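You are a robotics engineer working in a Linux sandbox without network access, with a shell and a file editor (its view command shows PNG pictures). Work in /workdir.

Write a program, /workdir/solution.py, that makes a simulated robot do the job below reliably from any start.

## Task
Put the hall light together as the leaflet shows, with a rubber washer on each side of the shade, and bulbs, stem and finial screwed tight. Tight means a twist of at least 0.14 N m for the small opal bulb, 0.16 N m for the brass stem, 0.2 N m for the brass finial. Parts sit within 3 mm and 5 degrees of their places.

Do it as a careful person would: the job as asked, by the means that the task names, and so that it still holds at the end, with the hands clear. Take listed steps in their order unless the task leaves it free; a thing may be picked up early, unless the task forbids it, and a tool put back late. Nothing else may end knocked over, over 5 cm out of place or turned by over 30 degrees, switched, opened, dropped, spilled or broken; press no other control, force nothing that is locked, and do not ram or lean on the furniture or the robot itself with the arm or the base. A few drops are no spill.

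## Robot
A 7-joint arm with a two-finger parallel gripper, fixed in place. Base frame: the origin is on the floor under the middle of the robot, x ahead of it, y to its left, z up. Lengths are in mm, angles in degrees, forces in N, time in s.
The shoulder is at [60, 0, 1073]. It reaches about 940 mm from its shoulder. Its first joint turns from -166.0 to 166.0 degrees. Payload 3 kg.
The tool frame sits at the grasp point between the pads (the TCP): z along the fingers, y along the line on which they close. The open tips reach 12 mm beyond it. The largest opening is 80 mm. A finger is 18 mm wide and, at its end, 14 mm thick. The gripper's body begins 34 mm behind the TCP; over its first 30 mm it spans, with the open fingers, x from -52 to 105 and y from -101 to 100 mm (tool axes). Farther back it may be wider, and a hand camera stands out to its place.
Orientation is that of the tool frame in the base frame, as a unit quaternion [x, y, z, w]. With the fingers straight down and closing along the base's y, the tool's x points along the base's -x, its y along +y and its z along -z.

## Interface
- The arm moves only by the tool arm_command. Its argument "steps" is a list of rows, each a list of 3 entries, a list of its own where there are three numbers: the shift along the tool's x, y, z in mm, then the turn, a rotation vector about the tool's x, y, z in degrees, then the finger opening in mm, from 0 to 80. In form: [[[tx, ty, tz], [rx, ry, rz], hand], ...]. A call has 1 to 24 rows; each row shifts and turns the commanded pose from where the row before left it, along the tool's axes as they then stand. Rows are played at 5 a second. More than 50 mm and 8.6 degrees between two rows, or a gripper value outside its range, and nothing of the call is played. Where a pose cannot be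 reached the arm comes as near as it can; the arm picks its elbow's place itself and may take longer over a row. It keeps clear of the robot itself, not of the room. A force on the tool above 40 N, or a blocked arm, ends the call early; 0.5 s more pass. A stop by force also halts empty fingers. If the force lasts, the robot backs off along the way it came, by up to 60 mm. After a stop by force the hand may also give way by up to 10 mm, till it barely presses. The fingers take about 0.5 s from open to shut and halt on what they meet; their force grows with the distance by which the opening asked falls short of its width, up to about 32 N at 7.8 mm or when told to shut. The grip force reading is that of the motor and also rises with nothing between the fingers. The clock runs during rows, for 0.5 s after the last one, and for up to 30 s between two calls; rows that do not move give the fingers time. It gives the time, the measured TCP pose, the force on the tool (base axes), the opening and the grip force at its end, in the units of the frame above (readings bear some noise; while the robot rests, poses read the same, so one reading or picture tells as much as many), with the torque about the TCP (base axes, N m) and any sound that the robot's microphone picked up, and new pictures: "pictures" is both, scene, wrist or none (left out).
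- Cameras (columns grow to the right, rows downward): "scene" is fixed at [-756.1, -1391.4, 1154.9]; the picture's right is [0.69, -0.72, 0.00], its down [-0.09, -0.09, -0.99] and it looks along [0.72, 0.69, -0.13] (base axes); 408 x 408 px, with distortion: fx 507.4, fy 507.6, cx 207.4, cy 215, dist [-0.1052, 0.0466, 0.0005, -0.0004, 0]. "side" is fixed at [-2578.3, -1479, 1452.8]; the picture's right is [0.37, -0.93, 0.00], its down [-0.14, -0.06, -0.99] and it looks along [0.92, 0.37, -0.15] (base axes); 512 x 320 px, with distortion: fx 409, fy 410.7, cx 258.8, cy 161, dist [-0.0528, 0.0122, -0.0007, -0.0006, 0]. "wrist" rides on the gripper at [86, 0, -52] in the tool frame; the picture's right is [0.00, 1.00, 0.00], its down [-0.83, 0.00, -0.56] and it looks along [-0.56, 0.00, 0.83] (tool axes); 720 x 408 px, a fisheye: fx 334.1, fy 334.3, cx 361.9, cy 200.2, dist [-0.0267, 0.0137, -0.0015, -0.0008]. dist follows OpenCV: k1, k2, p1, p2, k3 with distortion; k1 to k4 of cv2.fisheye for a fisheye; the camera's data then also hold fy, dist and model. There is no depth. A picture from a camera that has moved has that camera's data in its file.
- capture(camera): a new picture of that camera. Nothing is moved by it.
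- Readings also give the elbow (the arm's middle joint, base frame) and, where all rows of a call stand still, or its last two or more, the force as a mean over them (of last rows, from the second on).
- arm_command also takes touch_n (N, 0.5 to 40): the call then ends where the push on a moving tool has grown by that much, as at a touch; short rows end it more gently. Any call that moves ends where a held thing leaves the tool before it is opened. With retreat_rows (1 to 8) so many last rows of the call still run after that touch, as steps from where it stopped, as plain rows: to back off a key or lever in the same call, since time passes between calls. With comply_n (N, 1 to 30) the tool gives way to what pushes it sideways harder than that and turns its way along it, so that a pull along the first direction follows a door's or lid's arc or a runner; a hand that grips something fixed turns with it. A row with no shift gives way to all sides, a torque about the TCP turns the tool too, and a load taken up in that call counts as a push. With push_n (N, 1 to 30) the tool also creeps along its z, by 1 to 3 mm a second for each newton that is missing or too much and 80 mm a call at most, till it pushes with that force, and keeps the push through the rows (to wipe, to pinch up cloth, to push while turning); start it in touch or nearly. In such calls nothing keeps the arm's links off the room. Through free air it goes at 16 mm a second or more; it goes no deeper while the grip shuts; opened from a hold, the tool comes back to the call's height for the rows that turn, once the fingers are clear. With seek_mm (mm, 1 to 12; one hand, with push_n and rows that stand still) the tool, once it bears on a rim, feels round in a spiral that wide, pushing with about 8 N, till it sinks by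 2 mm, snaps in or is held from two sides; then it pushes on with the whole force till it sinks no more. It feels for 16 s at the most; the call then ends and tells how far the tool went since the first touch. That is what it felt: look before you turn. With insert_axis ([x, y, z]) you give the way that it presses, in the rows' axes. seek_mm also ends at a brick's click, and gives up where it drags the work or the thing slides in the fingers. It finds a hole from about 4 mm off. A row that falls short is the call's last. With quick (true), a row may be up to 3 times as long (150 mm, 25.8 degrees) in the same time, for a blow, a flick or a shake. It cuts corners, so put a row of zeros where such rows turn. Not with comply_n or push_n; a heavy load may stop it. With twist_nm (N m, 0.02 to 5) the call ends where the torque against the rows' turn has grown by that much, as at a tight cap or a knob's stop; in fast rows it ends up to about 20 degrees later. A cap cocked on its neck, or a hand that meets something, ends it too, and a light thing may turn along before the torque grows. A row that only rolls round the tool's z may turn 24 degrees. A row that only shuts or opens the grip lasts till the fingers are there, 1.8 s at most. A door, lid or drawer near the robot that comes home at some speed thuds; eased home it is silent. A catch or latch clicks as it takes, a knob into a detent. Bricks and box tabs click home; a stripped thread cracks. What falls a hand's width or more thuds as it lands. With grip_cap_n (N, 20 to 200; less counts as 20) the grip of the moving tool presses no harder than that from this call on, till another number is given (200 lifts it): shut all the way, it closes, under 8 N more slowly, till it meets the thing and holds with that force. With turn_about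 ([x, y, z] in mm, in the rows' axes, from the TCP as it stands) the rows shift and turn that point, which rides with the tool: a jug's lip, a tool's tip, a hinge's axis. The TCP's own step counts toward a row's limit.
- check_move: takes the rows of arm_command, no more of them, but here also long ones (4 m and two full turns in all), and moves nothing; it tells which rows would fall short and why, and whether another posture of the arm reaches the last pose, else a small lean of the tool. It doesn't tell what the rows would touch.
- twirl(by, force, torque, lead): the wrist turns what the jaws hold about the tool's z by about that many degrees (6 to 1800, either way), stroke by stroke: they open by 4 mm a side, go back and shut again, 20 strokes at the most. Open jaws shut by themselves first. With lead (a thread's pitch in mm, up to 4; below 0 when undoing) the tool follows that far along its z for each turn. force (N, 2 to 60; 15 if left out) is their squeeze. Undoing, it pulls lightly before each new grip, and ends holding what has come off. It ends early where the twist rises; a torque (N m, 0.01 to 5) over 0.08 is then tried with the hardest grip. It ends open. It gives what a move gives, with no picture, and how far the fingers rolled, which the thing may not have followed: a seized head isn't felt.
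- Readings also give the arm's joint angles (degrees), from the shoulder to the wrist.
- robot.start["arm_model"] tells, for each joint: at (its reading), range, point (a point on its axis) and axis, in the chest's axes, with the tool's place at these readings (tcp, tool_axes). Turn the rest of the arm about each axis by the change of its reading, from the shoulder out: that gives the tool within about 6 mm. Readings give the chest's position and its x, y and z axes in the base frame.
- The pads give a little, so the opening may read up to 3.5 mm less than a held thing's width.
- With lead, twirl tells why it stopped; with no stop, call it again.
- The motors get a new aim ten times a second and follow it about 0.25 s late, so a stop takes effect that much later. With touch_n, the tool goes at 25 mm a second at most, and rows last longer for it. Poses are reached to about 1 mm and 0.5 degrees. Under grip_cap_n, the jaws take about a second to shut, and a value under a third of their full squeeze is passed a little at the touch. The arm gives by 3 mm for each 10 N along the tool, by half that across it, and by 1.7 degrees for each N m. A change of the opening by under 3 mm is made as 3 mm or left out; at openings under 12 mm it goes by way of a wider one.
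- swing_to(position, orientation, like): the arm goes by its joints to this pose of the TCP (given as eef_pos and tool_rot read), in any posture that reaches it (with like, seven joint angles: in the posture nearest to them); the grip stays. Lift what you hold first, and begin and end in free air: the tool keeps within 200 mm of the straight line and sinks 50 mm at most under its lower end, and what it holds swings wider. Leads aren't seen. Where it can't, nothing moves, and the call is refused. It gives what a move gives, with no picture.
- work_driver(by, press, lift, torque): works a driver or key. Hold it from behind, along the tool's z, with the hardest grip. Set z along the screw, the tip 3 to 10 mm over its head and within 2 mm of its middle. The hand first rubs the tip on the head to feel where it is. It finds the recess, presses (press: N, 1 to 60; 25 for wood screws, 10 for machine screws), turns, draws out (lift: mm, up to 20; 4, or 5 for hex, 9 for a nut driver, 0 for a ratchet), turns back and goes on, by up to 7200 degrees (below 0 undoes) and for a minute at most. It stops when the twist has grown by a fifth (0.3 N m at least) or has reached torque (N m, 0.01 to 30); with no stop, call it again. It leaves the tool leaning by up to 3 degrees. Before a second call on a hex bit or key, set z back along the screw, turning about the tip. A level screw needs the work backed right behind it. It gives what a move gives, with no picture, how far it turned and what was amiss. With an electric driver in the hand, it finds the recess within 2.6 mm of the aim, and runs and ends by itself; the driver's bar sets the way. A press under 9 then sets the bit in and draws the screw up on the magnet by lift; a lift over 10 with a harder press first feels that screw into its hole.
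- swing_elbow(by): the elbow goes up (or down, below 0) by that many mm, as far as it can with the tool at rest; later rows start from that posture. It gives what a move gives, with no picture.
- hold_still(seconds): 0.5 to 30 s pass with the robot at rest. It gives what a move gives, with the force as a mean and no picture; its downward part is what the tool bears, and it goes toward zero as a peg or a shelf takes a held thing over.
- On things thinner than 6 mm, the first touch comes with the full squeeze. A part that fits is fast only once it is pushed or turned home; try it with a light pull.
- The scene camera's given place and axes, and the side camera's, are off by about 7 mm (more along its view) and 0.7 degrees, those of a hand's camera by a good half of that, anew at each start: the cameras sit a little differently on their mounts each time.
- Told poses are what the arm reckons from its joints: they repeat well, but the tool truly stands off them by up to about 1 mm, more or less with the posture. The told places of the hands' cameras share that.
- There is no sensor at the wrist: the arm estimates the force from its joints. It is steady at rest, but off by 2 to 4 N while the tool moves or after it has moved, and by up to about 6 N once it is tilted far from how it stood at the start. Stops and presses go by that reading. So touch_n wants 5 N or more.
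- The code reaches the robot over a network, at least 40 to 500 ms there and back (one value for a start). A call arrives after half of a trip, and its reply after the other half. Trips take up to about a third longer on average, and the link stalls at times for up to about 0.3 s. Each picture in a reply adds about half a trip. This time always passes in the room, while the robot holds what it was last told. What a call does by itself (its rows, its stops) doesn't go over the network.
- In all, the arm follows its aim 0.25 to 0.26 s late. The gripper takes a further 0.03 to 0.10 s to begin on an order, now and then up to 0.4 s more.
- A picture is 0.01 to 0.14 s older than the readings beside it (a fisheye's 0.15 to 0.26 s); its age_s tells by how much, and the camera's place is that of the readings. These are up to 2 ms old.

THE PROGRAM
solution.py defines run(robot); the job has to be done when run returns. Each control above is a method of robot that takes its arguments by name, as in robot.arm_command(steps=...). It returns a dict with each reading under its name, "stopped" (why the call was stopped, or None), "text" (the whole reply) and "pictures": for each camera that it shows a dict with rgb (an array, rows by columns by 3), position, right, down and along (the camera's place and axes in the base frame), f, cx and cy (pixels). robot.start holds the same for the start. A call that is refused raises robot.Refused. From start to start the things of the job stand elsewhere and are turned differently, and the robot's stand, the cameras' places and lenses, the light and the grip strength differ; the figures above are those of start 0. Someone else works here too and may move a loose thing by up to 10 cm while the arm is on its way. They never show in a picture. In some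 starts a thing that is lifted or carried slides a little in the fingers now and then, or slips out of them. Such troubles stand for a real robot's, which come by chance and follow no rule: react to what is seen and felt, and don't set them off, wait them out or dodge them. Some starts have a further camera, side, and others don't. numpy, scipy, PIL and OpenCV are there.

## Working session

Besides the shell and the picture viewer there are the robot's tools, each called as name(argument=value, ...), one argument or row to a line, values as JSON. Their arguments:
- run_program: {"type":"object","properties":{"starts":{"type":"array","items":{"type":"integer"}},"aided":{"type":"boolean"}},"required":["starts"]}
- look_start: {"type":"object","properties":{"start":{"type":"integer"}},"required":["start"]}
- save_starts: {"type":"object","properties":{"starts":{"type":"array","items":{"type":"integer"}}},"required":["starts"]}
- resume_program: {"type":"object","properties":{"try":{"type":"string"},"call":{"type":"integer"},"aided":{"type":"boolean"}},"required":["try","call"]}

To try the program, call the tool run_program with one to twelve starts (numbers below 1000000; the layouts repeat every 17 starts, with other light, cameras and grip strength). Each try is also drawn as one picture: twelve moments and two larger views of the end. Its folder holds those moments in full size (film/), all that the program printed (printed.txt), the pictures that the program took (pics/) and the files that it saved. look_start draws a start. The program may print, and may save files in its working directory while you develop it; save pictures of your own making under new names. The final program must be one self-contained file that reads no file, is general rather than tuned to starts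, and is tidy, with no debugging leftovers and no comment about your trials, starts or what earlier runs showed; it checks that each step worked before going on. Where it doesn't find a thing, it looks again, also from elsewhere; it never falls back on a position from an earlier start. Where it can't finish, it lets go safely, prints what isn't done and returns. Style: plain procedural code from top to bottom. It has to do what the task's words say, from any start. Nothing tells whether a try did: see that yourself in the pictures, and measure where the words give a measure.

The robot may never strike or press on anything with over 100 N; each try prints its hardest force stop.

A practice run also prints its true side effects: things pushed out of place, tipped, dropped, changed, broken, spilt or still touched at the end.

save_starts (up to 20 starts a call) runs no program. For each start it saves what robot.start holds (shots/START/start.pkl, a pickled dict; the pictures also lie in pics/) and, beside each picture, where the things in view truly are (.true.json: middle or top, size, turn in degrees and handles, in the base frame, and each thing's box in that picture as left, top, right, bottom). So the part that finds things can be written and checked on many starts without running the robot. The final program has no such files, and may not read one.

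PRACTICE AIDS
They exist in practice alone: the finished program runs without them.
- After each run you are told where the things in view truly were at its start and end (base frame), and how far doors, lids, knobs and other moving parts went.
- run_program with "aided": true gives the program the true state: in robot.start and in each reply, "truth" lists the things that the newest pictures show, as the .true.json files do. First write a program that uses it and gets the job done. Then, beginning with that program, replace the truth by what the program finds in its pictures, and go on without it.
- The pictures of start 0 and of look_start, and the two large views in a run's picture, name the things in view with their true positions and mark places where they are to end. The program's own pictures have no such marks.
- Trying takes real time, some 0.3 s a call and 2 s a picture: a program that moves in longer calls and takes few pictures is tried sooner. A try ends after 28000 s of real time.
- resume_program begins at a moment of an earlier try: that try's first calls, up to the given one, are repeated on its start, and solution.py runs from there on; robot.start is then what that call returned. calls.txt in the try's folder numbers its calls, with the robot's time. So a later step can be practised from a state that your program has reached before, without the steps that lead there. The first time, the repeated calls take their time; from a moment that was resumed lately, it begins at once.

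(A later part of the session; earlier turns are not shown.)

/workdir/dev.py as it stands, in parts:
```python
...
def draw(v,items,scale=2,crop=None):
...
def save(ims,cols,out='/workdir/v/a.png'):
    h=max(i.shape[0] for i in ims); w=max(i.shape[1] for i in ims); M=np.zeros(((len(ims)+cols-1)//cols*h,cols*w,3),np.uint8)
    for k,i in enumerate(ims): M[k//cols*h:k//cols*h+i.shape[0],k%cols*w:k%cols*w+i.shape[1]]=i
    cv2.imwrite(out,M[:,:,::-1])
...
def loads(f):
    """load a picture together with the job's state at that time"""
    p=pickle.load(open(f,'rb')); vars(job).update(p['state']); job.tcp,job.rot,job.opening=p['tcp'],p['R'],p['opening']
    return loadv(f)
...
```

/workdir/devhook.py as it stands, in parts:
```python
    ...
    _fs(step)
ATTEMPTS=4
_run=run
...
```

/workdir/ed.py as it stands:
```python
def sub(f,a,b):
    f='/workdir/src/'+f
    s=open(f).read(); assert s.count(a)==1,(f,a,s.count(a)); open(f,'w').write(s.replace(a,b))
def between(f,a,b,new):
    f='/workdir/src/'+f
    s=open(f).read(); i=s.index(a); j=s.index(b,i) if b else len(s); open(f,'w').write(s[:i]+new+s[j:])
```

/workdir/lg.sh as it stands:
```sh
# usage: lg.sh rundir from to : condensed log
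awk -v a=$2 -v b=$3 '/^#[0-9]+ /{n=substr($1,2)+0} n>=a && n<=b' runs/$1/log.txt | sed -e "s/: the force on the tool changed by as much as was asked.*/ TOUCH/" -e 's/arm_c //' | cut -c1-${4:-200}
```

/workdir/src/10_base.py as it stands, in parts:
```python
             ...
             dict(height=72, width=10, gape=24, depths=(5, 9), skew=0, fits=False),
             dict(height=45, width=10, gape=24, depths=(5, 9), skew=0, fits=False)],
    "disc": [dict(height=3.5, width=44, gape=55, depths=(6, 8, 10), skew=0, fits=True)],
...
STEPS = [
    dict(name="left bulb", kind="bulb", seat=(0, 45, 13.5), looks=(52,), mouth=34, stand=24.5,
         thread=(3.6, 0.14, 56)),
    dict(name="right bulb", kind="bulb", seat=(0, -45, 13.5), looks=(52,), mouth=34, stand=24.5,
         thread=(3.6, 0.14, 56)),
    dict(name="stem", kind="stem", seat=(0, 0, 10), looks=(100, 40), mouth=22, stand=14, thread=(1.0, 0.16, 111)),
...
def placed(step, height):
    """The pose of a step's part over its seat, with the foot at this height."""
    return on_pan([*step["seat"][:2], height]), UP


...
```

```bash
cd /workdir && python3 - <<'E'
from ed import *
sub('src/10_base.py','''             dict(height=45, width=10, gape=24, depths=(5, 9), skew=0, fits=False)],''','''             dict(height=45, width=10, gape=24, depths=(5, 9), skew=0, fits=False),
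             dict(height=20, width=10, gape=24, depths=(2, 5, 9), skew=0, fits=False)],''')
E
cat b.sh; sed -i 's/^ATTEMPTS=4/ATTEMPTS=6/' devhook.py; sh b.sh; grep -c SABOT solution.py; python3 -c "import solution"; grep -n "SABOTAGE drop stem" -B3 -A6 runs/033_start313/log.txt | cut -c1-100; cat mkres.py
```

```text
cd /workdir; cat src/[1-8]*.py devhook.py > solution.py; python3 -m py_compile solution.py
0
168-#113 428s arm_c 2 h 0.0 [361.1, 582.1, 772.8] tilt 25 F [-3.2, -0.1, -0.7] op 8.7 J [60, 55, -2,
169-    pick local mid [22.9  0.  18.9] ax [-51.6  -0.  -24.9] stem [308.2 554.4 764.9] t89 ERR [ 0.
170-#114 430s arm_c 7 h 0.0 [398.9, 529.8, 848.1] tilt 25 F [0.3, -0.3, -2.8] op 8.7 J [58, 43, -5, 
171:>>> SABOTAGE drop stem [-30.  86.  90.]
172-#115 431s arm_c 2 h 22.7 [398.9, 529.8, 848.1] tilt 25 F [-0.1, -1.1, -2.6] op 22.8 J [58, 43, -
173-#116 433s arm_c 4 h 22.7 [398.9, 529.8, 848.0] tilt 25 F [-0.2, -1.2, -2.6] op 22.8 J [58, 43, -
174-#117 434s arm_c 2 h 0.0 [398.9, 529.8, 848.0] tilt 25 F [-0.1, -1.1, -2.6] op 0.0 J [58, 43, -5,
175-#118 picture washer [248, 545, 762] y-46 t0; stem [349, 495, 776] y-65 t95
176->>> stem: dropped
177-#119 436s arm_c 2 h 24.0 [398.9, 529.8, 848.0] tilt 25 F [-0.1, -1.1, -2.7] op 23.9 J [58, 43, -
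# mkres.py run picture exp.py : dev solution that restores the job's state at that picture and runs exp()
import sys,glob,pickle,base64
d,n,e=sys.argv[1:4]
st=pickle.load(open('runs/%s/p%03d.pkl'%(d,int(n)),'rb'))['state']
s0=pickle.load(open('shots/0/start.pkl','rb'))
blob=base64.b64encode(pickle.dumps((st,s0['arm_model'],s0['chest position']))).decode()
src=''.join(open(f).read() for f in sorted(glob.glob('src/[1-8]*.py')))+open('devhook.py').read()
open('solution.py','w').write(src+'''
import base64
def _run(robot):
    st,am,cp=_pk.loads(base64.b64decode(%r))
    vars(job).update({k:v for k,v in st.items()})
    job.fitted=STEPS[:len(job.fitted)]
    robot.start.setdefault('arm_model',am); robot.start.setdefault('chest position',cp)
    job.robot=robot; read(robot.start,True); map_obstacles()
    exp()
'''%blob+open(e).read())Traceback (most recent call last):
  File "<stdin>", line 2, in <module>
  File "/workdir/ed.py", line 3, in sub
    s=open(f).read(); assert s.count(a)==1,(f,a,s.count(a)); open(f,'w').write(s.replace(a,b))
      ~~~~^^^
FileNotFoundError: [Errno 2] No such file or directory: '/workdir/src/src/10_base.py'
```

run_program(
  starts=[400,401,402,403,404,405,406,407,408,409,410,411],
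)

```text
start 400: the program ran to its end; ended at 929 s after 309 calls; force stops 0; side effects: none; picture: runs/034_start400/film.png
truly, at the start (base frame, mm): rubber shade washer middle [610.0, 510.0, 762.0], turned -90.0 degrees; stepped glass shade middle [623.0, -35.0, 811.0], turned -78.0 degrees; rubber shade washer middle [610.0, 580.0, 762.0], turned -90.0 degrees; brass trim disc middle [710.0, 595.0, 765.0], turned -90.0 degrees; small opal bulb middle [469.0, 423.0, 772.0], turned -24.0 degrees; small opal bulb middle [474.0, 671.0, 772.0], turned 140.0 degrees; brass stem middle [555.0, 515.0, 764.0], turned -179.0 degrees; brass finial middle [549.0, 589.0, 768.0], turned -150.0 degrees
truly, at the end (base frame, mm): stepped glass shade middle [639.0, 319.0, 819.0], turned -78.0 degrees; rubber shade washer middle [639.0, 319.0, 880.0], turned 30.0 degrees; brass trim disc middle [691.0, 536.0, 757.0], turned -84.0 degrees; small opal bulb middle [639.0, 364.0, 804.0], turned -65.0 degrees; small opal bulb middle [639.0, 274.0, 804.0], turned -66.0 degrees; brass stem middle [639.0, 319.0, 833.0], turned -126.0 degrees; brass finial middle [549.0, 589.0, 768.0], turned -151.0 degrees; hall light pan middle [639.0, 319.0, 769.0], turned -90.0 degrees; hall light board middle [610.0, 320.0, 763.0], turned -90.0 degrees; hall light leaflet middle [947.0, 331.0, 873.0], turned -96.0 degrees
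#62 right bulb: the bulb has shifted in the fingers
#202 trim disc: the arm was stopped on its way (stopped in row 15: the held thing left the tool; the commanded pose is now the measured one)
#224 trim disc: there is no way to grip the disc where it is
#244 trim disc: there is no way to grip the disc where it is
#264 trim disc: there is no way to grip the disc where it is
#284 trim disc: there is no way to grip the disc where it is
#306 trim disc: there is no way to grip the disc where it is
#306 Stopped: the trim disc could not be fitted. Not done: trim disc, finial.

start 401: the program ran to its end; ended at 986 s after 261 calls; force stops 0; side effects: none; picture: runs/034_start401/film.png
truly, at the start (base frame, mm): rubber shade washer middle [510.0, 510.0, 762.0], turned -90.0 degrees; stepped glass shade middle [570.0, 40.0, 811.0], turned -109.0 degrees; rubber shade washer middle [510.0, 580.0, 762.0], turned -90.0 degrees; brass trim disc middle [610.0, 595.0, 765.0], turned -90.0 degrees; small opal bulb middle [383.0, 457.0, 773.0], turned 50.0 degrees; small opal bulb middle [413.0, 646.0, 772.0], turned -89.0 degrees; brass stem middle [371.0, 355.0, 763.0], turned -166.0 degrees; brass finial middle [593.0, 651.0, 768.0], turned -151.0 degrees; hall light pan middle [540.0, 320.0, 769.0], turned -90.0 degrees; hall light board middle [510.0, 320.0, 763.0], turned -90.0 degrees
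truly, at the end (base frame, mm): stepped glass shade middle [540.0, 318.0, 819.0], turned -110.0 degrees; brass trim disc middle [539.0, 317.0, 887.0], turned 111.0 degrees; small opal bulb middle [540.0, 363.0, 804.0], turned 65.0 degrees; small opal bulb middle [539.0, 273.0, 804.0], turned -39.0 degrees; brass finial middle [540.0, 318.0, 909.0], turned 152.0 degrees; hall light pan middle [540.0, 318.0, 769.0], turned -91.0 degrees; hall light board middle [510.0, 320.0, 763.0], turned -90.0 degrees; hall light leaflet middle [844.0, 358.0, 873.0], turned -97.0 degrees
#260 finial: done

start 402: the program ran to its end; ended at 939 s after 317 calls; force stops 0; side effects: none; picture: runs/034_start402/film.png
truly, at the start (base frame, mm): rubber shade washer middle [610.0, 510.0, 762.0], turned -90.0 degrees; stepped glass shade middle [676.0, 54.0, 811.0], turned -172.0 degrees; rubber shade washer middle [610.0, 580.0, 762.0], turned -90.0 degrees; brass trim disc middle [710.0, 595.0, 765.0], turned -90.0 degrees; small opal bulb middle [459.0, 465.0, 773.0], turned -98.0 degrees; small opal bulb middle [510.0, 595.0, 792.0], turned -90.0 degrees; brass stem middle [694.0, 478.0, 764.0], turned -66.0 degrees; brass finial middle [515.0, 664.0, 768.0], turned 124.0 degrees; hall light pan middle [640.0, 320.0, 769.0], turned -90.0 degrees; hall light board middle [610.0, 320.0, 763.0], turned -90.0 degrees
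truly, at the end (base frame, mm): stepped glass shade middle [639.0, 320.0, 819.0], turned -172.0 degrees; brass trim disc middle [638.0, 319.0, 887.0], turned 124.0 degrees; small opal bulb middle [639.0, 364.0, 804.0], turned -48.0 degrees; small opal bulb middle [639.0, 274.0, 804.0], turned -89.0 degrees; brass finial middle [639.0, 319.0, 909.0], turned 86.0 degrees; hall light pan middle [639.0, 319.0, 769.0], turned -90.0 degrees; hall light board middle [610.0, 320.0, 763.0], turned -90.0 degrees; hall light leaflet middle [915.0, 285.0, 873.0], turned -89.0 degrees
truly, parts that move: white move-in carton front bottom flap turns from 90 (shut) to 0 (open) degrees: 0 at the start, 0 to 0 on the way, 0 at the end; white move-in carton left bottom flap turns from 90 (shut) to 0 (open) degrees: 0 at the start, 0 to 0 on the way, 0 at the end; white move-in carton left wall turns from 90 (shut) to 0 (open) degrees: 2 at the start, 2 to 2 on the way, 2 at the end; white move-in carton front top flap turns from 90 (shut) to 0 (open) degrees: 0 at the start, 0 to 0 on the way, 0 at the end; white move-in carton left top flap turns from 90 (shut) to 0 (open) degrees: 0 at the start, 0 to 0 on the way, 0 at the end
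#316 finial: done

start 403: the program ran to its end; ended at 1109 s after 376 calls; force stops 0; side effects: none; picture: runs/034_start403/film.png
truly, at the start (base frame, mm): rubber shade washer middle [510.0, 410.0, 762.0], turned -90.0 degrees; stepped glass shade middle [552.0, -93.0, 811.0], turned -29.0 degrees; rubber shade washer middle [510.0, 480.0, 762.0], turned -90.0 degrees; brass trim disc middle [610.0, 495.0, 765.0], turned -90.0 degrees; small opal bulb middle [376.0, 204.0, 772.0], turned 80.0 degrees; small opal bulb middle [567.0, 682.0, 760.0], turned 59.0 degrees; brass stem middle [357.0, 317.0, 761.0], turned 143.0 degrees; brass finial middle [406.0, 563.0, 768.0], turned -46.0 degrees; hall light pan middle [540.0, 220.0, 769.0], turned -90.0 degrees; hall light board middle [510.0, 220.0, 763.0], turned -90.0 degrees
truly, at the end (base frame, mm): rubber shade washer middle [510.0, 410.0, 762.0], turned -90.0 degrees; stepped glass shade middle [552.0, -93.0, 811.0], turned -29.0 degrees; rubber shade washer middle [510.0, 480.0, 762.0], turned -90.0 degrees; brass trim disc middle [610.0, 495.0, 765.0], turned -90.0 degrees; small opal bulb middle [540.0, 265.0, 804.0], turned 95.0 degrees; small opal bulb middle [514.0, 221.0, 787.0], turned 112.0 degrees; brass stem middle [358.0, 319.0, 761.0], turned 98.0 degrees; brass finial middle [406.0, 563.0, 768.0], turned -46.0 degrees; hall light pan middle [540.0, 220.0, 769.0], turned -90.0 degrees; hall light board middle [510.0, 220.0, 763.0], turned -90.0 degrees; hall light leaflet middle [841.0, 189.0, 873.0], turned -100.0 degrees
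#83 right bulb: the right bulb did not stay in its place
#141 right bulb: the bulb is nowhere to be seen
#199 right bulb: the bulb is nowhere to be seen
#248 right bulb: the bulb is nowhere to be seen
#311 right bulb: the bulb is nowhere to be seen
#373 right bulb: the bulb is nowhere to be seen
#373 Stopped: the right bulb could not be fitted. Not done: right bulb, stem, lower washer, shade, upper washer, trim disc, finial.

start 404: the program ran to its end; ended at 1001 s after 334 calls; force stops 0; side effects: none; picture: runs/034_start404/film.png
truly, at the start (base frame, mm): rubber shade washer middle [610.0, 460.0, 762.0], turned -90.0 degrees; stepped glass shade middle [661.0, -76.0, 811.0], turned 29.0 degrees; rubber shade washer middle [610.0, 530.0, 762.0], turned -90.0 degrees; brass trim disc middle [710.0, 545.0, 765.0], turned -90.0 degrees; small opal bulb middle [446.0, 381.0, 770.0], turned -163.0 degrees; small opal bulb middle [533.0, 603.0, 772.0], turned 153.0 degrees; brass stem middle [688.0, 477.0, 764.0], turned -81.0 degrees; brass finial middle [499.0, 514.0, 768.0], turned -128.0 degrees
truly, at the end (base frame, mm): stepped glass shade middle [641.0, 268.0, 819.0], turned 22.0 degrees; rubber shade washer middle [640.0, 268.0, 880.0], turned -20.0 degrees; brass trim disc middle [745.0, 502.0, 757.0], turned -86.0 degrees; brass stem middle [640.0, 269.0, 833.0], turned -85.0 degrees; brass finial middle [499.0, 514.0, 768.0], turned -128.0 degrees; hall light leaflet middle [928.0, 354.0, 873.0], turned -86.0 degrees; hall light pan middle [640.0, 269.0, 769.0], turned -90.0 degrees; hall light board middle [610.0, 270.0, 763.0], turned -90.0 degrees
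#61 right bulb: the arm was stopped on its way (stopped in row 9: the held thing left the tool; the commanded pose is now the measured one)
#220 trim disc: the arm was stopped on its way (stopped in row 8: the held thing left the tool; the commanded pose is now the measured one)
#240 trim disc: there is no way to grip the disc where it is
#264 trim disc: there is no way to grip the disc where it is
#287 trim disc: there is no way to grip the disc where it is
#308 trim disc: there is no way to grip the disc where it is
#331 trim disc: there is no way to grip the disc where it is
#331 Stopped: the trim disc could not be fitted. Not done: trim disc, finial.

start 405: the program ran to its end; ended at 1008 s after 258 calls; force stops 0; side effects: none; picture: runs/034_start405/film.png
truly, at the start (base frame, mm): rubber shade washer middle [651.0, -71.0, 762.0], turned -135.0 degrees; stepped glass shade middle [301.0, -450.0, 811.0], turned 81.0 degrees; rubber shade washer middle [700.0, -21.0, 762.0], turned -135.0 degrees; brass trim disc middle [781.0, -81.0, 765.0], turned -135.0 degrees; small opal bulb middle [500.0, -4.0, 772.0], turned -31.0 degrees; small opal bulb middle [640.0, 60.0, 792.0], turned -135.0 degrees; brass stem middle [459.0, -36.0, 758.0], turned 67.0 degrees; brass finial middle [819.0, 81.0, 768.0], turned -38.0 degrees
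truly, at the end (base frame, mm): rubber shade washer middle [537.0, -228.0, 880.0], turned -76.0 degrees; stepped glass shade middle [537.0, -228.0, 819.0], turned 80.0 degrees; rubber shade washer middle [538.0, -228.0, 872.0], turned -125.0 degrees; brass trim disc middle [537.0, -228.0, 887.0], turned -67.0 degrees; small opal bulb middle [505.0, -259.0, 804.0], turned -109.0 degrees; small opal bulb middle [569.0, -196.0, 804.0], turned -133.0 degrees; brass stem middle [537.0, -227.0, 833.0], turned -25.0 degrees; brass finial middle [537.0, -227.0, 909.0], turned -25.0 degrees; hall light pan middle [537.0, -227.0, 769.0], turned -135.0 degrees; hall light board middle [516.0, -205.0, 763.0], turned -135.0 degrees; hall light leaflet middle [777.0, -415.0, 873.0], turned -130.0 degrees
truly, parts that move: white move-in carton left wall turns from 90 (shut) to 0 (open) degrees: 2 at the start, 2 to 2 on the way, 2 at the end; white move-in carton front top flap turns from 90 (shut) to 0 (open) degrees: 0 at the start, 0 to 0 on the way, 0 at the end; white move-in carton left top flap turns from 90 (shut) to 0 (open) degrees: 0 at the start, 0 to 0 on the way, 0 at the end
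#207 finial: the arm was stopped on its way (stopped in row 4: the held thing left the tool; the commanded pose is now the measured one)
#257 finial: done

start 406: the program ran to its end; ended at 919 s after 207 calls; force stops 0; side effects: none; picture: runs/034_start406/film.png
truly, at the start (base frame, mm): rubber shade washer middle [510.0, 510.0, 762.0], turned -90.0 degrees; stepped glass shade middle [517.0, -21.0, 811.0], turned -22.0 degrees; rubber shade washer middle [510.0, 580.0, 762.0], turned -90.0 degrees; brass trim disc middle [610.0, 595.0, 765.0], turned -90.0 degrees; small opal bulb middle [379.0, 384.0, 772.0], turned -51.0 degrees; small opal bulb middle [489.0, 749.0, 768.0], turned 126.0 degrees; brass stem middle [336.0, 504.0, 756.0], turned -143.0 degrees; brass finial middle [420.0, 708.0, 768.0], turned 33.0 degrees; hall light pan middle [540.0, 320.0, 769.0], turned -90.0 degrees; hall light board middle [510.0, 320.0, 763.0], turned -90.0 degrees
truly, at the end (base frame, mm): stepped glass shade middle [540.0, 319.0, 819.0], turned -21.0 degrees; brass trim disc middle [539.0, 319.0, 887.0], turned 54.0 degrees; small opal bulb middle [540.0, 364.0, 804.0], turned -59.0 degrees; small opal bulb middle [540.0, 274.0, 804.0], turned -29.0 degrees; brass stem middle [540.0, 319.0, 833.0], turned -143.0 degrees; brass finial middle [540.0, 319.0, 909.0], turned 14.0 degrees; hall light pan middle [540.0, 319.0, 769.0], turned -90.0 degrees; hall light board middle [510.0, 320.0, 763.0], turned -90.0 degrees; hall light leaflet middle [820.0, 295.0, 873.0], turned -91.0 degrees
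#206 finial: done

start 407: the program ran to its end; ended at 955 s after 253 calls; force stops 0; side effects: none; picture: runs/034_start407/film.png
truly, at the start (base frame, mm): rubber shade washer middle [510.0, 460.0, 762.0], turned -90.0 degrees; stepped glass shade middle [572.0, -40.0, 811.0], turned 86.0 degrees; rubber shade washer middle [510.0, 530.0, 762.0], turned -90.0 degrees; brass trim disc middle [610.0, 545.0, 765.0], turned -90.0 degrees; small opal bulb middle [363.0, 380.0, 772.0], turned -66.0 degrees; small opal bulb middle [404.0, 635.0, 772.0], turned 178.0 degrees; brass stem middle [439.0, 452.0, 764.0], turned -55.0 degrees; brass finial middle [506.0, 714.0, 756.0], turned -23.0 degrees; hall light pan middle [540.0, 270.0, 769.0], turned -90.0 degrees; hall light board middle [510.0, 270.0, 763.0], turned -90.0 degrees; hall light leaflet middle [820.0, 278.0, 873.0], turned -86.0 degrees
truly, at the end (base frame, mm): rubber shade washer middle [540.0, 271.0, 872.0], turned 113.0 degrees; stepped glass shade middle [539.0, 270.0, 819.0], turned 88.0 degrees; rubber shade washer middle [539.0, 270.0, 880.0], turned -7.0 degrees; brass trim disc middle [540.0, 270.0, 887.0], turned 143.0 degrees; small opal bulb middle [540.0, 315.0, 804.0], turned -57.0 degrees; small opal bulb middle [540.0, 225.0, 804.0], turned -72.0 degrees; brass stem middle [540.0, 270.0, 833.0], turned -53.0 degrees; brass finial middle [540.0, 270.0, 909.0], turned -48.0 degrees; hall light pan middle [540.0, 270.0, 769.0], turned -90.0 degrees; hall light board middle [510.0, 270.0, 763.0], turned -90.0 degrees; hall light leaflet middle [820.0, 278.0, 873.0], turned -86.0 degrees
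truly, parts that move: white move-in carton left wall turns from 90 (shut) to 0 (open) degrees: 2 at the start, 2 to 2 on the way, 2 at the end; white move-in carton front top flap turns from 90 (shut) to 0 (open) degrees: 0 at the start, 0 to 0 on the way, 0 at the end; white move-in carton left top flap turns from 90 (shut) to 0 (open) degrees: 0 at the start, 0 to 0 on the way, 0 at the end
#252 finial: done

start 408: the program ran to its end; ended at 1102 s after 371 calls; force stops 0; side effects: none; picture: runs/034_start408/film.png
truly, at the start (base frame, mm): rubber shade washer middle [686.0, -35.0, 762.0], turned -135.0 degrees; stepped glass shade middle [331.0, -424.0, 811.0], turned -15.0 degrees; rubber shade washer middle [735.0, 14.0, 762.0], turned -135.0 degrees; brass trim disc middle [817.0, -46.0, 765.0], turned -135.0 degrees; small opal bulb middle [522.0, 9.0, 772.0], turned 58.0 degrees; small opal bulb middle [715.0, 139.0, 771.0], turned 104.0 degrees; brass stem middle [755.0, -137.0, 764.0], turned -71.0 degrees; brass finial middle [622.0, 74.0, 768.0], turned 98.0 degrees; hall light pan middle [573.0, -191.0, 769.0], turned -135.0 degrees; hall light board middle [552.0, -170.0, 763.0], turned -135.0 degrees; hall light leaflet middle [783.0, -367.0, 873.0], turned -136.0 degrees
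truly, at the end (base frame, mm): stepped glass shade middle [573.0, -190.0, 819.0], turned -21.0 degrees; brass trim disc middle [572.0, -190.0, 887.0], turned 61.0 degrees; small opal bulb middle [604.0, -159.0, 804.0], turned 55.0 degrees; small opal bulb middle [541.0, -223.0, 804.0], turned -150.0 degrees; brass stem middle [573.0, -191.0, 833.0], turned -122.0 degrees; brass finial middle [573.0, -191.0, 909.0], turned -72.0 degrees; hall light pan middle [573.0, -191.0, 769.0], turned -135.0 degrees; hall light board middle [552.0, -170.0, 763.0], turned -135.0 degrees; hall light leaflet middle [783.0, -367.0, 873.0], turned -136.0 degrees
truly, parts that move: white move-in carton left bottom flap turns from 90 (shut) to 0 (open) degrees: 0 at the start, 0 to 0 on the way, 0 at the end; white move-in carton left wall turns from 90 (shut) to 0 (open) degrees: 2 at the start, 2 to 2 on the way, 2 at the end; white move-in carton front top flap turns from 90 (shut) to 0 (open) degrees: 0 at the start, 0 to 0 on the way, 0 at the end; white move-in carton left top flap turns from 90 (shut) to 0 (open) degrees: 0 at the start, 0 to 0 on the way, 0 at the end
#283 finial: the arm was stopped on its way (stopped in row 5: the held thing left the tool; the commanded pose is now the measured one)
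#308 finial: the arm was stopped on its way (stopped in row 4: the held thing left the tool; the commanded pose is now the measured one)
#370 finial: done

start 409: the program ran to its end; ended at 872 s after 221 calls; force stops 0; side effects: none; picture: runs/034_start409/film.png
truly, at the start (base frame, mm): rubber shade washer middle [560.0, 410.0, 762.0], turned -90.0 degrees; stepped glass shade middle [511.0, -47.0, 811.0], turned 150.0 degrees; rubber shade washer middle [560.0, 480.0, 762.0], turned -90.0 degrees; brass trim disc middle [660.0, 495.0, 765.0], turned -90.0 degrees; small opal bulb middle [404.0, 322.0, 771.0], turned -175.0 degrees; small opal bulb middle [510.0, 622.0, 772.0], turned -58.0 degrees; brass stem middle [400.0, 385.0, 758.0], turned 162.0 degrees; brass finial middle [662.0, 596.0, 768.0], turned -161.0 degrees; hall light board middle [560.0, 220.0, 763.0], turned -90.0 degrees; hall light pan middle [590.0, 220.0, 769.0], turned -90.0 degrees
truly, at the end (base frame, mm): stepped glass shade middle [590.0, 219.0, 819.0], turned 153.0 degrees; brass trim disc middle [589.0, 220.0, 887.0], turned -65.0 degrees; small opal bulb middle [589.0, 265.0, 804.0], turned -80.0 degrees; brass finial middle [589.0, 220.0, 909.0], turned -9.0 degrees; hall light pan middle [589.0, 220.0, 769.0], turned -90.0 degrees; hall light board middle [560.0, 220.0, 763.0], turned -90.0 degrees; hall light leaflet middle [881.0, 141.0, 873.0], turned -90.0 degrees
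#220 finial: done

start 410: the program ran to its end; ended at 873 s after 224 calls; force stops 0; side effects: none; picture: runs/034_start410/film.png
truly, at the start (base frame, mm): rubber shade washer middle [660.0, 460.0, 762.0], turned -90.0 degrees; stepped glass shade middle [665.0, -48.0, 811.0], turned -147.0 degrees; rubber shade washer middle [660.0, 530.0, 762.0], turned -90.0 degrees; brass trim disc middle [760.0, 545.0, 765.0], turned -90.0 degrees; small opal bulb middle [510.0, 438.0, 772.0], turned -69.0 degrees; small opal bulb middle [635.0, 676.0, 772.0], turned -14.0 degrees; brass stem middle [590.0, 457.0, 764.0], turned -14.0 degrees; brass finial middle [566.0, 602.0, 768.0], turned 104.0 degrees
truly, at the end (base frame, mm): stepped glass shade middle [690.0, 271.0, 819.0], turned -147.0 degrees; brass trim disc middle [689.0, 271.0, 887.0], turned 169.0 degrees; small opal bulb middle [689.0, 316.0, 804.0], turned -93.0 degrees; small opal bulb middle [690.0, 226.0, 804.0], turned -38.0 degrees; brass finial middle [689.0, 271.0, 909.0], turned 48.0 degrees; hall light pan middle [689.0, 271.0, 769.0], turned -89.0 degrees; hall light board middle [660.0, 270.0, 763.0], turned -90.0 degrees; hall light leaflet middle [999.0, 267.0, 873.0], turned -93.0 degrees
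truly, parts that move: white move-in carton left wall turns from 90 (shut) to 0 (open) degrees: 2 at the start, 2 to 2 on the way, 2 at the end; white move-in carton left top flap turns from 90 (shut) to 0 (open) degrees: 0 at the start, 0 to 0 on the way, 0 at the end; white move-in carton front top flap turns from 90 (shut) to 0 (open) degrees: 0 at the start, 0 to 0 on the way, 0 at the end
#223 finial: done

start 411: the program ran to its end; ended at 974 s after 247 calls; force stops 0; side effects: none; picture: runs/034_start411/film.png
truly, at the start (base frame, mm): rubber shade washer middle [560.0, 410.0, 762.0], turned -90.0 degrees; stepped glass shade middle [521.0, -87.0, 811.0], turned -155.0 degrees; rubber shade washer middle [560.0, 480.0, 762.0], turned -90.0 degrees; brass trim disc middle [660.0, 495.0, 765.0], turned -90.0 degrees; small opal bulb middle [383.0, 406.0, 769.0], turned -150.0 degrees; small opal bulb middle [513.0, 582.0, 772.0], turned 43.0 degrees; brass stem middle [644.0, 372.0, 764.0], turned -88.0 degrees; brass finial middle [536.0, 675.0, 751.0], turned -170.0 degrees
truly, at the end (base frame, mm): stepped glass shade middle [590.0, 221.0, 819.0], turned -161.0 degrees; brass trim disc middle [589.0, 220.0, 887.0], turned 145.0 degrees; small opal bulb middle [590.0, 266.0, 804.0], turned -68.0 degrees; brass finial middle [590.0, 221.0, 909.0], turned 150.0 degrees; hall light pan middle [590.0, 221.0, 769.0], turned -91.0 degrees; hall light board middle [560.0, 220.0, 763.0], turned -90.0 degrees; hall light leaflet middle [858.0, 195.0, 873.0], turned -91.0 degrees
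#246 finial: done
```

```bash
cd /workdir && python3 - <<'E'
from ed import *
sub('10_base.py','''             dict(height=45, width=10, gape=24, depths=(5, 9), skew=0, fits=False)],''','''             dict(height=45, width=10, gape=24, depths=(5, 9), skew=0, fits=False),
             dict(height=20, width=10, gape=24, depths=(2, 5, 9), skew=0, fits=False)],''')
E
grep -c "height=20" src/10_base.py; sh lg.sh 034_start400 196 224 190 | grep -v "picture $" | grep -v "h 80.0"; echo; sh lg.sh 034_start404 214 240 190 | grep -v "picture $"| grep -v "h 80.0"
```

```text
1
    find_parts disc [709.8 593.9 765.5] t1
    plan_grasp [706.  590.7 772.1] tilt 30 grip (3.5, 55) fits True
#197 707s 24 h 55.0 [701.8, 587.8, 822.7] tilt 28 F [-2.4, -1.0, -2.4] op 55.1 J [28, 75, 29, 48, -42, 35, -138] 
#198 709s 6 h 55.0 [705.3, 590.8, 817.2] tilt 30 F [-2.9, 0.5, -3.1] op 55.1 J [28, 78, 31, 46, -45, 34, -160] 
#200 714s 17 8 h 55.0 [706.2, 590.3, 772.2] tilt 30 F [-3.3, -1.4, -1.8] op 55.1 J [31, 86, 30, 36, -44, 34, -163] 
    lower False 
#201 715s 2 h 0.0 [706.2, 590.4, 772.2] tilt 30 F [-3.7, -1.0, -1.2] op 42.8 J [31, 86, 30, 36, -44, 34, -163] 
    pick local mid [ 0.1  0.  10.2] ax [ 28.8  -0.  -49.5] disc [710.2 593.8 765.4] t0
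#202 719s 24 h 0.0 [688.0, 511.2, 943.2] tilt 15 F [-0.7, -0.3, -1.7] op 0.0 J [17, 55, 34, 66, -26, 52, -107] ['heard: thud', 'stopped in row 15: the held thing left the tool; the commanded
>>> trim disc: the arm was stopped on its way (stopped in row 15: the held thing left the tool; the commanded pose is now the measured one)
#203 720s 2 h 55.0 [687.9, 511.1, 943.3] tilt 15 F [-2.3, 0.1, -1.6] op 55.1 J [17, 55, 34, 66, -26, 53, -107] 
#204 722s 3 h 55.0 [688.0, 511.0, 988.4] tilt 15 F [-2.4, 0.3, -3.1] op 55.1 J [17, 52, 35, 64, -25, 57, -107] 
#205 723s 2 h 55.0 [687.3, 511.2, 1057.9] tilt 15 F [-2.5, -0.6, -2.3] op 55.1 J [18, 50, 36, 57, -23, 66, -108] 
#206 725s swing h  [687.6, 511.2, 1058.2] tilt 15 F [-2.8, -1.4, -1.1] op 55.1 J [37, 45, 2, 58, 5, 64, -119] 
    seen_at None q 0.18 ev 0.15 disc [637.1 320.7 882.6] t1
    fit_pan [639.6 318.2 751.7] yaw 360.2 q 0.81
    find_parts disc [690.9 534.9 757.6] t3
    find_parts finial [549.8 588.1 768.5] t2
    find_parts disc [691.  535.3 757.5] t1
>>> trim disc: there is no way to grip the disc where it is

    find_parts disc [710.4 543.7 764.3] t1
    plan_grasp [708.  542.3 769.8] tilt 20 grip (3.5, 55) fits True
#216 755s 10 h 55.0 [707.5, 542.6, 815.0] tilt 20 F [1.2, 0.4, 0.2] op 55.1 J [42, 68, -3, 54, -2, 38, 13] 
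#218 760s 17 8 h 55.0 [708.0, 542.3, 768.3] tilt 20 F [1.8, 0.3, 1.6] op 55.1 J [42, 75, -3, 48, -2, 38, 13] 
    lower False 
#219 761s 2 h 0.0 [708.0, 542.4, 768.9] tilt 20 F [0.2, 0.2, 1.3] op 40.3 J [42, 75, -3, 48, -2, 37, 13] 
    pick local mid [-0.3  0.   7.1] ax [-19.4  -0.  -53.9] disc [710.3 543.7 764.3] t0
#220 764s 16 h 0.0 [682.1, 443.6, 940.6] tilt 19 F [-0.2, 1.1, -1.5] op 0.0 J [43, 38, -9, 89, -1, 35, 19] ['stopped in row 8: the held thing left the tool; the commanded pose is now the mea
>>> trim disc: the arm was stopped on its way (stopped in row 8: the held thing left the tool; the commanded pose is now the measured one)
#221 766s 2 h 55.0 [682.1, 443.6, 940.6] tilt 19 F [0.0, 0.7, -1.9] op 55.1 J [43, 38, -9, 89, -1, 35, 19] 
#222 767s 3 h 55.0 [682.1, 443.4, 985.7] tilt 19 F [0.6, 0.2, 0.2] op 55.1 J [43, 35, -9, 88, -1, 40, 18] 
    seen_at None q 0.11 ev 0.15 disc [642.6 270.  882. ] t1
    fit_pan [639.8 267.3 751.7] yaw 0.2 q 0.84
    find_parts disc [697.1 488.3 756.5] t1
    find_parts finial [498.7 512.6 767.1] t3
    find_parts disc [744.7 501.1 757.1] t1
>>> trim disc: there is no way to grip the disc where it is
```

```bash
cd /workdir && sh lg.sh 034_start403 52 100 210
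```

```text
#52 190s 23 h 80.0 [559.7, 677.8, 835.6] tilt 20 F [0.4, -0.3, -0.2] op 80.0 J [49, 68, 12, 50, -29, 48, -130] 
#53 picture 
    find_parts bulb [569.1 681.9 761.2] t78
    plan_grasp [581.3 685.6 769.9] tilt 30 grip (56, 58) fits False
#54 196s 6 h 58.0 [580.9, 685.1, 814.8] tilt 30 F [1.4, 0.0, 0.5] op 58.0 J [52, 72, 5, 48, -35, 40, -121] 
#55 picture 
#56 200s 16 8 h 58.0 [581.4, 686.1, 769.9] tilt 30 F [0.1, -0.7, 0.7] op 58.0 J [53, 82, 5, 37, -34, 40, -122] 
    lower False 
#57 202s 2 h 0.0 [581.5, 686.1, 769.9] tilt 30 F [0.1, -0.7, 0.6] op 45.2 J [53, 82, 5, 37, -34, 40, -122] 
    pick local mid [-0.3  0.   5.8] ax [54.6 -0.2 17.5] bulb [568.9 682.4 761.3] t78
#58 207s 16 h 0.0 [483.7, 582.8, 816.2] tilt 31 F [-0.5, 1.0, -0.2] op 45.5 J [65, 61, -8, 61, -20, 76, -52] 
#59 211s 15 6 h 0.0 [484.4, 582.0, 782.2] tilt 31 F [-0.1, 0.7, 2.6] op 45.5 J [65, 65, -8, 59, -20, 74, -51] ['stopped in row 15 TOUCH
    lower True foot [-82.9 406.3  12.5]
#60 212s 2 h 58.0 [483.4, 581.9, 782.2] tilt 31 F [-0.2, 0.8, 1.7] op 58.3 J [65, 65, -8, 59, -20, 74, -51] 
#61 213s 3 h 58.0 [483.3, 582.0, 826.8] tilt 31 F [-0.2, 0.2, 0.3] op 58.3 J [65, 60, -8, 62, -20, 76, -52] 
#62 216s 9 h 80.0 [484.7, 582.7, 847.8] tilt 0 F [-0.4, -1.8, -0.7] op 80.0 J [52, 46, 3, 84, -3, 50, -53] 
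#63 picture 
#64 221s 20 h 80.0 [482.8, 577.1, 847.7] tilt 0 F [-0.8, -0.2, -0.3] op 80.0 J [35, 48, 24, 85, -22, 52, -158] 
#65 picture 
    find_parts bulb [477.6 593.8 773.2] t78
    plan_grasp [485.7 579.6 777.4] tilt 40 grip (56, 58) fits True
#66 232s 24 h 58.0 [485.3, 578.1, 844.9] tilt 24 F [-0.6, -1.4, -1.0] op 58.0 J [44, 43, 8, 92, 27, 40, -27] 
#67 237s 19 h 58.0 [485.5, 579.5, 823.1] tilt 40 F [0.1, -1.7, 0.4] op 58.0 J [47, 46, 1, 91, 58, 45, 64] 
#68 picture 
#69 242s 17 8 h 58.0 [485.9, 579.5, 777.8] tilt 40 F [-0.2, -1.2, -1.7] op 58.0 J [46, 52, 2, 88, 59, 43, 62] 
    lower False 
#70 243s 2 h 0.0 [485.9, 579.5, 778.0] tilt 40 F [-0.2, -1.2, -2.0] op 45.2 J [46, 52, 2, 88, 59, 43, 62] 
    pick local mid [-0.3  0.   1.3] ax [-35.    0.1 -45.3] bulb [477.7 593.7 773.4] t78
#71 249s 24 h 0.0 [536.0, 211.1, 922.6] tilt 38 F [-0.6, -0.7, -1.0] op 44.9 J [14, 10, 1, 132, 52, 50, -109] 
#72 251s 6 h 0.0 [540.8, 174.8, 861.0] tilt 38 F [0.1, -0.8, -1.3] op 44.9 J [13, 18, -2, 132, 58, 47, -135] 
#73 picture 
    sight_held slide 0.0 ax [-35.    0.1 -45.3] q 0.34
    follow_held local mid [-0.3  0.   1.3] ax [-35.    0.1 -45.3] bulb [540.6 175.8 844. ] t0
    fit_pan [540.7 220.3 752. ] yaw 359.6 q 0.94
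#74 253s 7 6 h 0.0 [540.7, 174.4, 846.1] tilt 38 F [0.0, -0.5, -0.3] op 44.9 J [13, 20, -2, 131, 59, 46, -137] 
    lower False foot [ -0.2 -44.9  37.2]
#75 256s 8 6 h 0.0 [540.8, 174.4, 834.5] tilt 38 F [-0.3, -1.0, 0.1] op 44.9 J [13, 21, -1, 130, 60, 46, -138] ['stopped in row 8 TOUCH
    lower True foot [ -0.1 -44.9  25.6]
#76 257s 2 h 58.0 [540.7, 174.4, 834.5] tilt 38 F [-0.4, -0.9, 0.0] op 58.0 J [13, 21, -1, 130, 60, 46, -138] 
#77 258s 3 h 58.0 [540.4, 174.3, 879.4] tilt 38 F [0.7, -1.4, -1.7] op 58.0 J [13, 15, -2, 132, 56, 48, -133] 
#78 261s 10 h 64.0 [540.4, 175.0, 882.6] tilt 0 F [-0.5, -1.1, -0.4] op 63.8 J [30, 12, -10, 135, 4, 33, -92] 
#79 picture 
    seen_at None q 0.38 ev 0.75 bulb [538.9 175.7 817.1] t2
#80 264s 6 h 80.0 [538.4, 178.1, 891.2] tilt 0 F [-0.8, -1.6, -0.9] op 80.0 J [29, 10, -8, 135, 3, 34, -103] 
#81 picture 
#82 269s 20 h 80.0 [543.4, 175.6, 891.5] tilt 0 F [-0.4, -0.7, 0.5] op 80.0 J [42, 12, -22, 134, 8, 35, 8] 
#83 picture 
    seen_at None q 0.30 ev 0.65 bulb [539.4 174.4 809.5] t5
    fit_pan [540.9 220.2 752. ] yaw 359.9 q 0.78
>>> right bulb: the right bulb did not stay in its place
#84 270s 2 h 80.0 [543.4, 175.6, 891.5] tilt 0 F [-0.4, -0.6, 0.6] op 80.0 J [42, 12, -22, 134, 8, 35, 8] 
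#85 272s 3 h 80.0 [543.8, 175.8, 937.1] tilt 0 F [-0.2, -0.9, -0.4] op 80.0 J [43, 6, -23, 134, 4, 41, 11] 
#86 274s 6 h 80.0 [544.0, 175.1, 891.1] tilt 0 F [0.0, 0.0, 0.5] op 80.0 J [42, 12, -21, 134, 8, 35, 8] 
#87 picture 
#88 279s 20 h 80.0 [538.9, 178.6, 891.2] tilt 0 F [-0.7, -0.9, 0.1] op 80.0 J [30, 11, -10, 135, 3, 34, -102] 
#89 picture 
    seen_at None q 0.34 ev 0.64 bulb [540.1 174.7 812.5] t5
    fit_pan [540.9 220.1 752. ] yaw 359.7 q 0.78
#90 284s 21 h 80.0 [389.4, 21.4, 1021.9] tilt 0 F [0.5, -0.2, -0.4] op 80.0 J [10, -37, -6, 161, -5, 56, 8] 
#91 picture 
#92 288s 12 h 80.0 [377.2, 330.3, 1022.5] tilt 0 F [-0.2, -0.9, 0.0] op 80.0 J [25, -13, 20, 140, 6, 52, 42] 
#93 picture 
#94 291s 10 h 80.0 [372.4, 549.6, 1022.4] tilt 0 F [-0.2, -1.2, 1.3] op 80.0 J [35, 19, 28, 103, -10, 60, 47] 
#95 picture 
#96 295s 14 h 80.0 [500.9, 436.4, 1022.9] tilt 0 F [0.6, -0.4, -0.5] op 80.0 J [15, 17, 32, 106, -10, 59, -39] 
#97 picture 
#98 298s 10 h 80.0 [501.2, 196.1, 1022.9] tilt 0 F [0.1, 0.2, -0.6] op 80.0 J [1, -8, 22, 135, 4, 53, -69] 
#99 picture 
    find_parts shade [552.9 -93.  810.9] t0
    find_parts 
    find_parts stem [358.7 319.6 760.8] t79
    find_parts disc [610.8 495.2 764.6] t4
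    find_parts finial [407.1 563.2 768.3] t1
    find_parts washer [511.1 410.  761.7] t6; washer [511.2 480.  761.7] t5
#100 310s 15 h 80.0 [420.4, 600.4, 1021.7] tilt 0 F [-0.6, -1.0, -0.5] op 80.0 J [35, 33, 32, 84, -18, 68, 9] 
```

```bash
cd /workdir && cat > t49.py <<'E'
from dev import *
ims=[]
for n in (73,79,81,83,89,99):
    v=loads('runs/034_start403/p%03d.pkl'%n); ims.append(draw(v,[('bulb',placed(STEPS[1],24.5))] if n!=73 else [],1))
save(ims,2)
E
python3 t49.py; grep -n "^#1[3-4][0-9] " runs/034_start403/log.txt | cut -c1-130 | head -0; sh lg.sh 034_start403 109 143 150 | grep -v "picture $"
```

```text
#109 329s 15 h 80.0 [495.1, 113.0, 1021.5] tilt 0 F [-0.6, 0.0, -0.2] op 80.0 J [13, -13, 2, 141, 1, 52, -136] 
    find_parts shade [552.9 -93.1 811.1] t0
    find_parts bulb [724.5  36.1 761.1] t78
    find_parts stem [358.6 319.5 761. ] t79
    find_parts disc [610.7 494.9 765.2] t2
    find_parts finial [406.9 563.  768.2] t1
    find_parts washer [511.  479.9 761.6] t5; washer [511.  410.1 762.3] t8
#111 352s 23 h 80.0 [673.3, 10.4, 864.3] tilt 15 F [-0.1, -0.4, 0.8] op 80.0 J [10, 25, -8, 124, 18, 18, -24] 
#113 358s 23 h 80.0 [685.8, 43.2, 904.9] tilt 35 F [0.1, -0.9, 0.1] op 80.0 J [28, 23, -27, 124, -57, 12, -89] 
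    find_parts 
#115 364s 24 h 80.0 [389.6, 21.6, 1021.8] tilt 0 F [0.3, -0.5, -0.5] op 80.0 J [18, -38, -15, 161, -11, 56, 12] 
#116 365s 1 h 80.0 [389.7, 21.6, 1021.7] tilt 0 F [0.3, -0.5, -0.5] op 80.0 J [18, -38, -15, 161, -11, 56, 12] 
#118 369s 12 h 80.0 [376.6, 329.9, 1021.5] tilt 0 F [0.0, -2.1, 0.3] op 80.0 J [36, -12, 10, 140, 3, 52, 44] 
#120 372s 10 h 80.0 [371.9, 549.5, 1020.9] tilt 0 F [0.0, -2.0, 0.3] op 80.0 J [44, 18, 18, 103, -6, 60, 45] 
#122 376s 14 h 80.0 [501.0, 437.3, 1020.8] tilt 0 F [-0.2, -1.4, 0.4] op 80.0 J [26, 16, 21, 106, -7, 59, -41] 
#124 379s 11 h 80.0 [500.9, 196.8, 1021.8] tilt 0 F [0.6, 0.5, -0.4] op 80.0 J [12, -8, 12, 135, 2, 53, -68] 
    find_parts shade [553.1 -93.  811.1] t0
    find_parts 
    find_parts stem [358.8 319.5 760.5] t78
    find_parts disc [610.7 494.9 765. ] t2
    find_parts finial [407.  563.3 768.2] t2
    find_parts washer [511.  409.9 761.6] t6; washer [511.2 479.9 761.5] t6
#126 391s 15 h 80.0 [420.1, 600.9, 1021.3] tilt 0 F [-0.2, -1.0, -0.9] op 80.0 J [42, 31, 21, 84, -12, 67, 5] 
#128 396s 17 h 80.0 [495.9, 176.4, 1022.8] tilt 0 F [-0.9, -0.6, -0.7] op 80.0 J [19, -10, 3, 137, 0, 52, 52] 
#130 399s 13 h 80.0 [415.7, -153.4, 1022.0] tilt 0 F [-0.3, -0.4, -0.6] op 80.0 J [0, -27, -23, 152, -13, 54, 16] 
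#132 405s 24 h 80.0 [522.1, 485.1, 1022.3] tilt 0 F [0.0, -1.9, 0.2] op 80.0 J [46, 24, 0, 93, 0, 64, -96] 
#133 407s 4 h 80.0 [525.8, 513.1, 1022.6] tilt 0 F [0.5, -0.7, 0.1] op 80.0 J [46, 28, 2, 86, -1, 66, -102] 
#135 411s 15 h 80.0 [494.8, 113.3, 1021.6] tilt 0 F [-0.5, -0.5, -1.0] op 80.0 J [29, -14, -14, 141, -4, 52, -132] 
    find_parts shade [552.9 -92.9 811.3] t0
    find_parts bulb [787.4 372.8 756.9] t78
    find_parts stem [358.8 319.4 760.8] t78
    find_parts disc [610.7 495.  765. ] t1
    find_parts finial [406.8 562.8 768.3] t1
    find_parts washer [511.  480.  761.6] t5; washer [511.  409.9 761.5] t5
#137 435s 23 h 80.0 [688.9, 336.6, 900.3] tilt 15 F [-0.6, 0.2, -0.2] op 80.0 J [44, 35, -18, 100, 10, 32, 11] 
#139 441s 24 h 80.0 [740.0, 362.4, 950.5] tilt 35 F [0.1, -0.4, -0.4] op 80.0 J [32, 36, -4, 92, -40, 28, -111] 
#140 442s 2 h 80.0 [740.0, 362.3, 950.6] tilt 35 F [0.1, -0.3, -0.5] op 80.0 J [32, 36, -4, 92, -40, 28, -111] 
    find_parts 
>>> right bulb: the bulb is nowhere to be seen
#142 444s 2 h 80.0 [740.0, 362.3, 950.5] tilt 35 F [0.0, -0.4, -0.5] op 80.0 J [32, 36, -4, 92, -40, 28, -111] 
#143 445s 3 h 80.0 [739.4, 362.1, 995.1] tilt 35 F [0.7, 0.3, -0.2] op 80.0 J [31, 33, -2, 92, -38, 32, -115] 
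```

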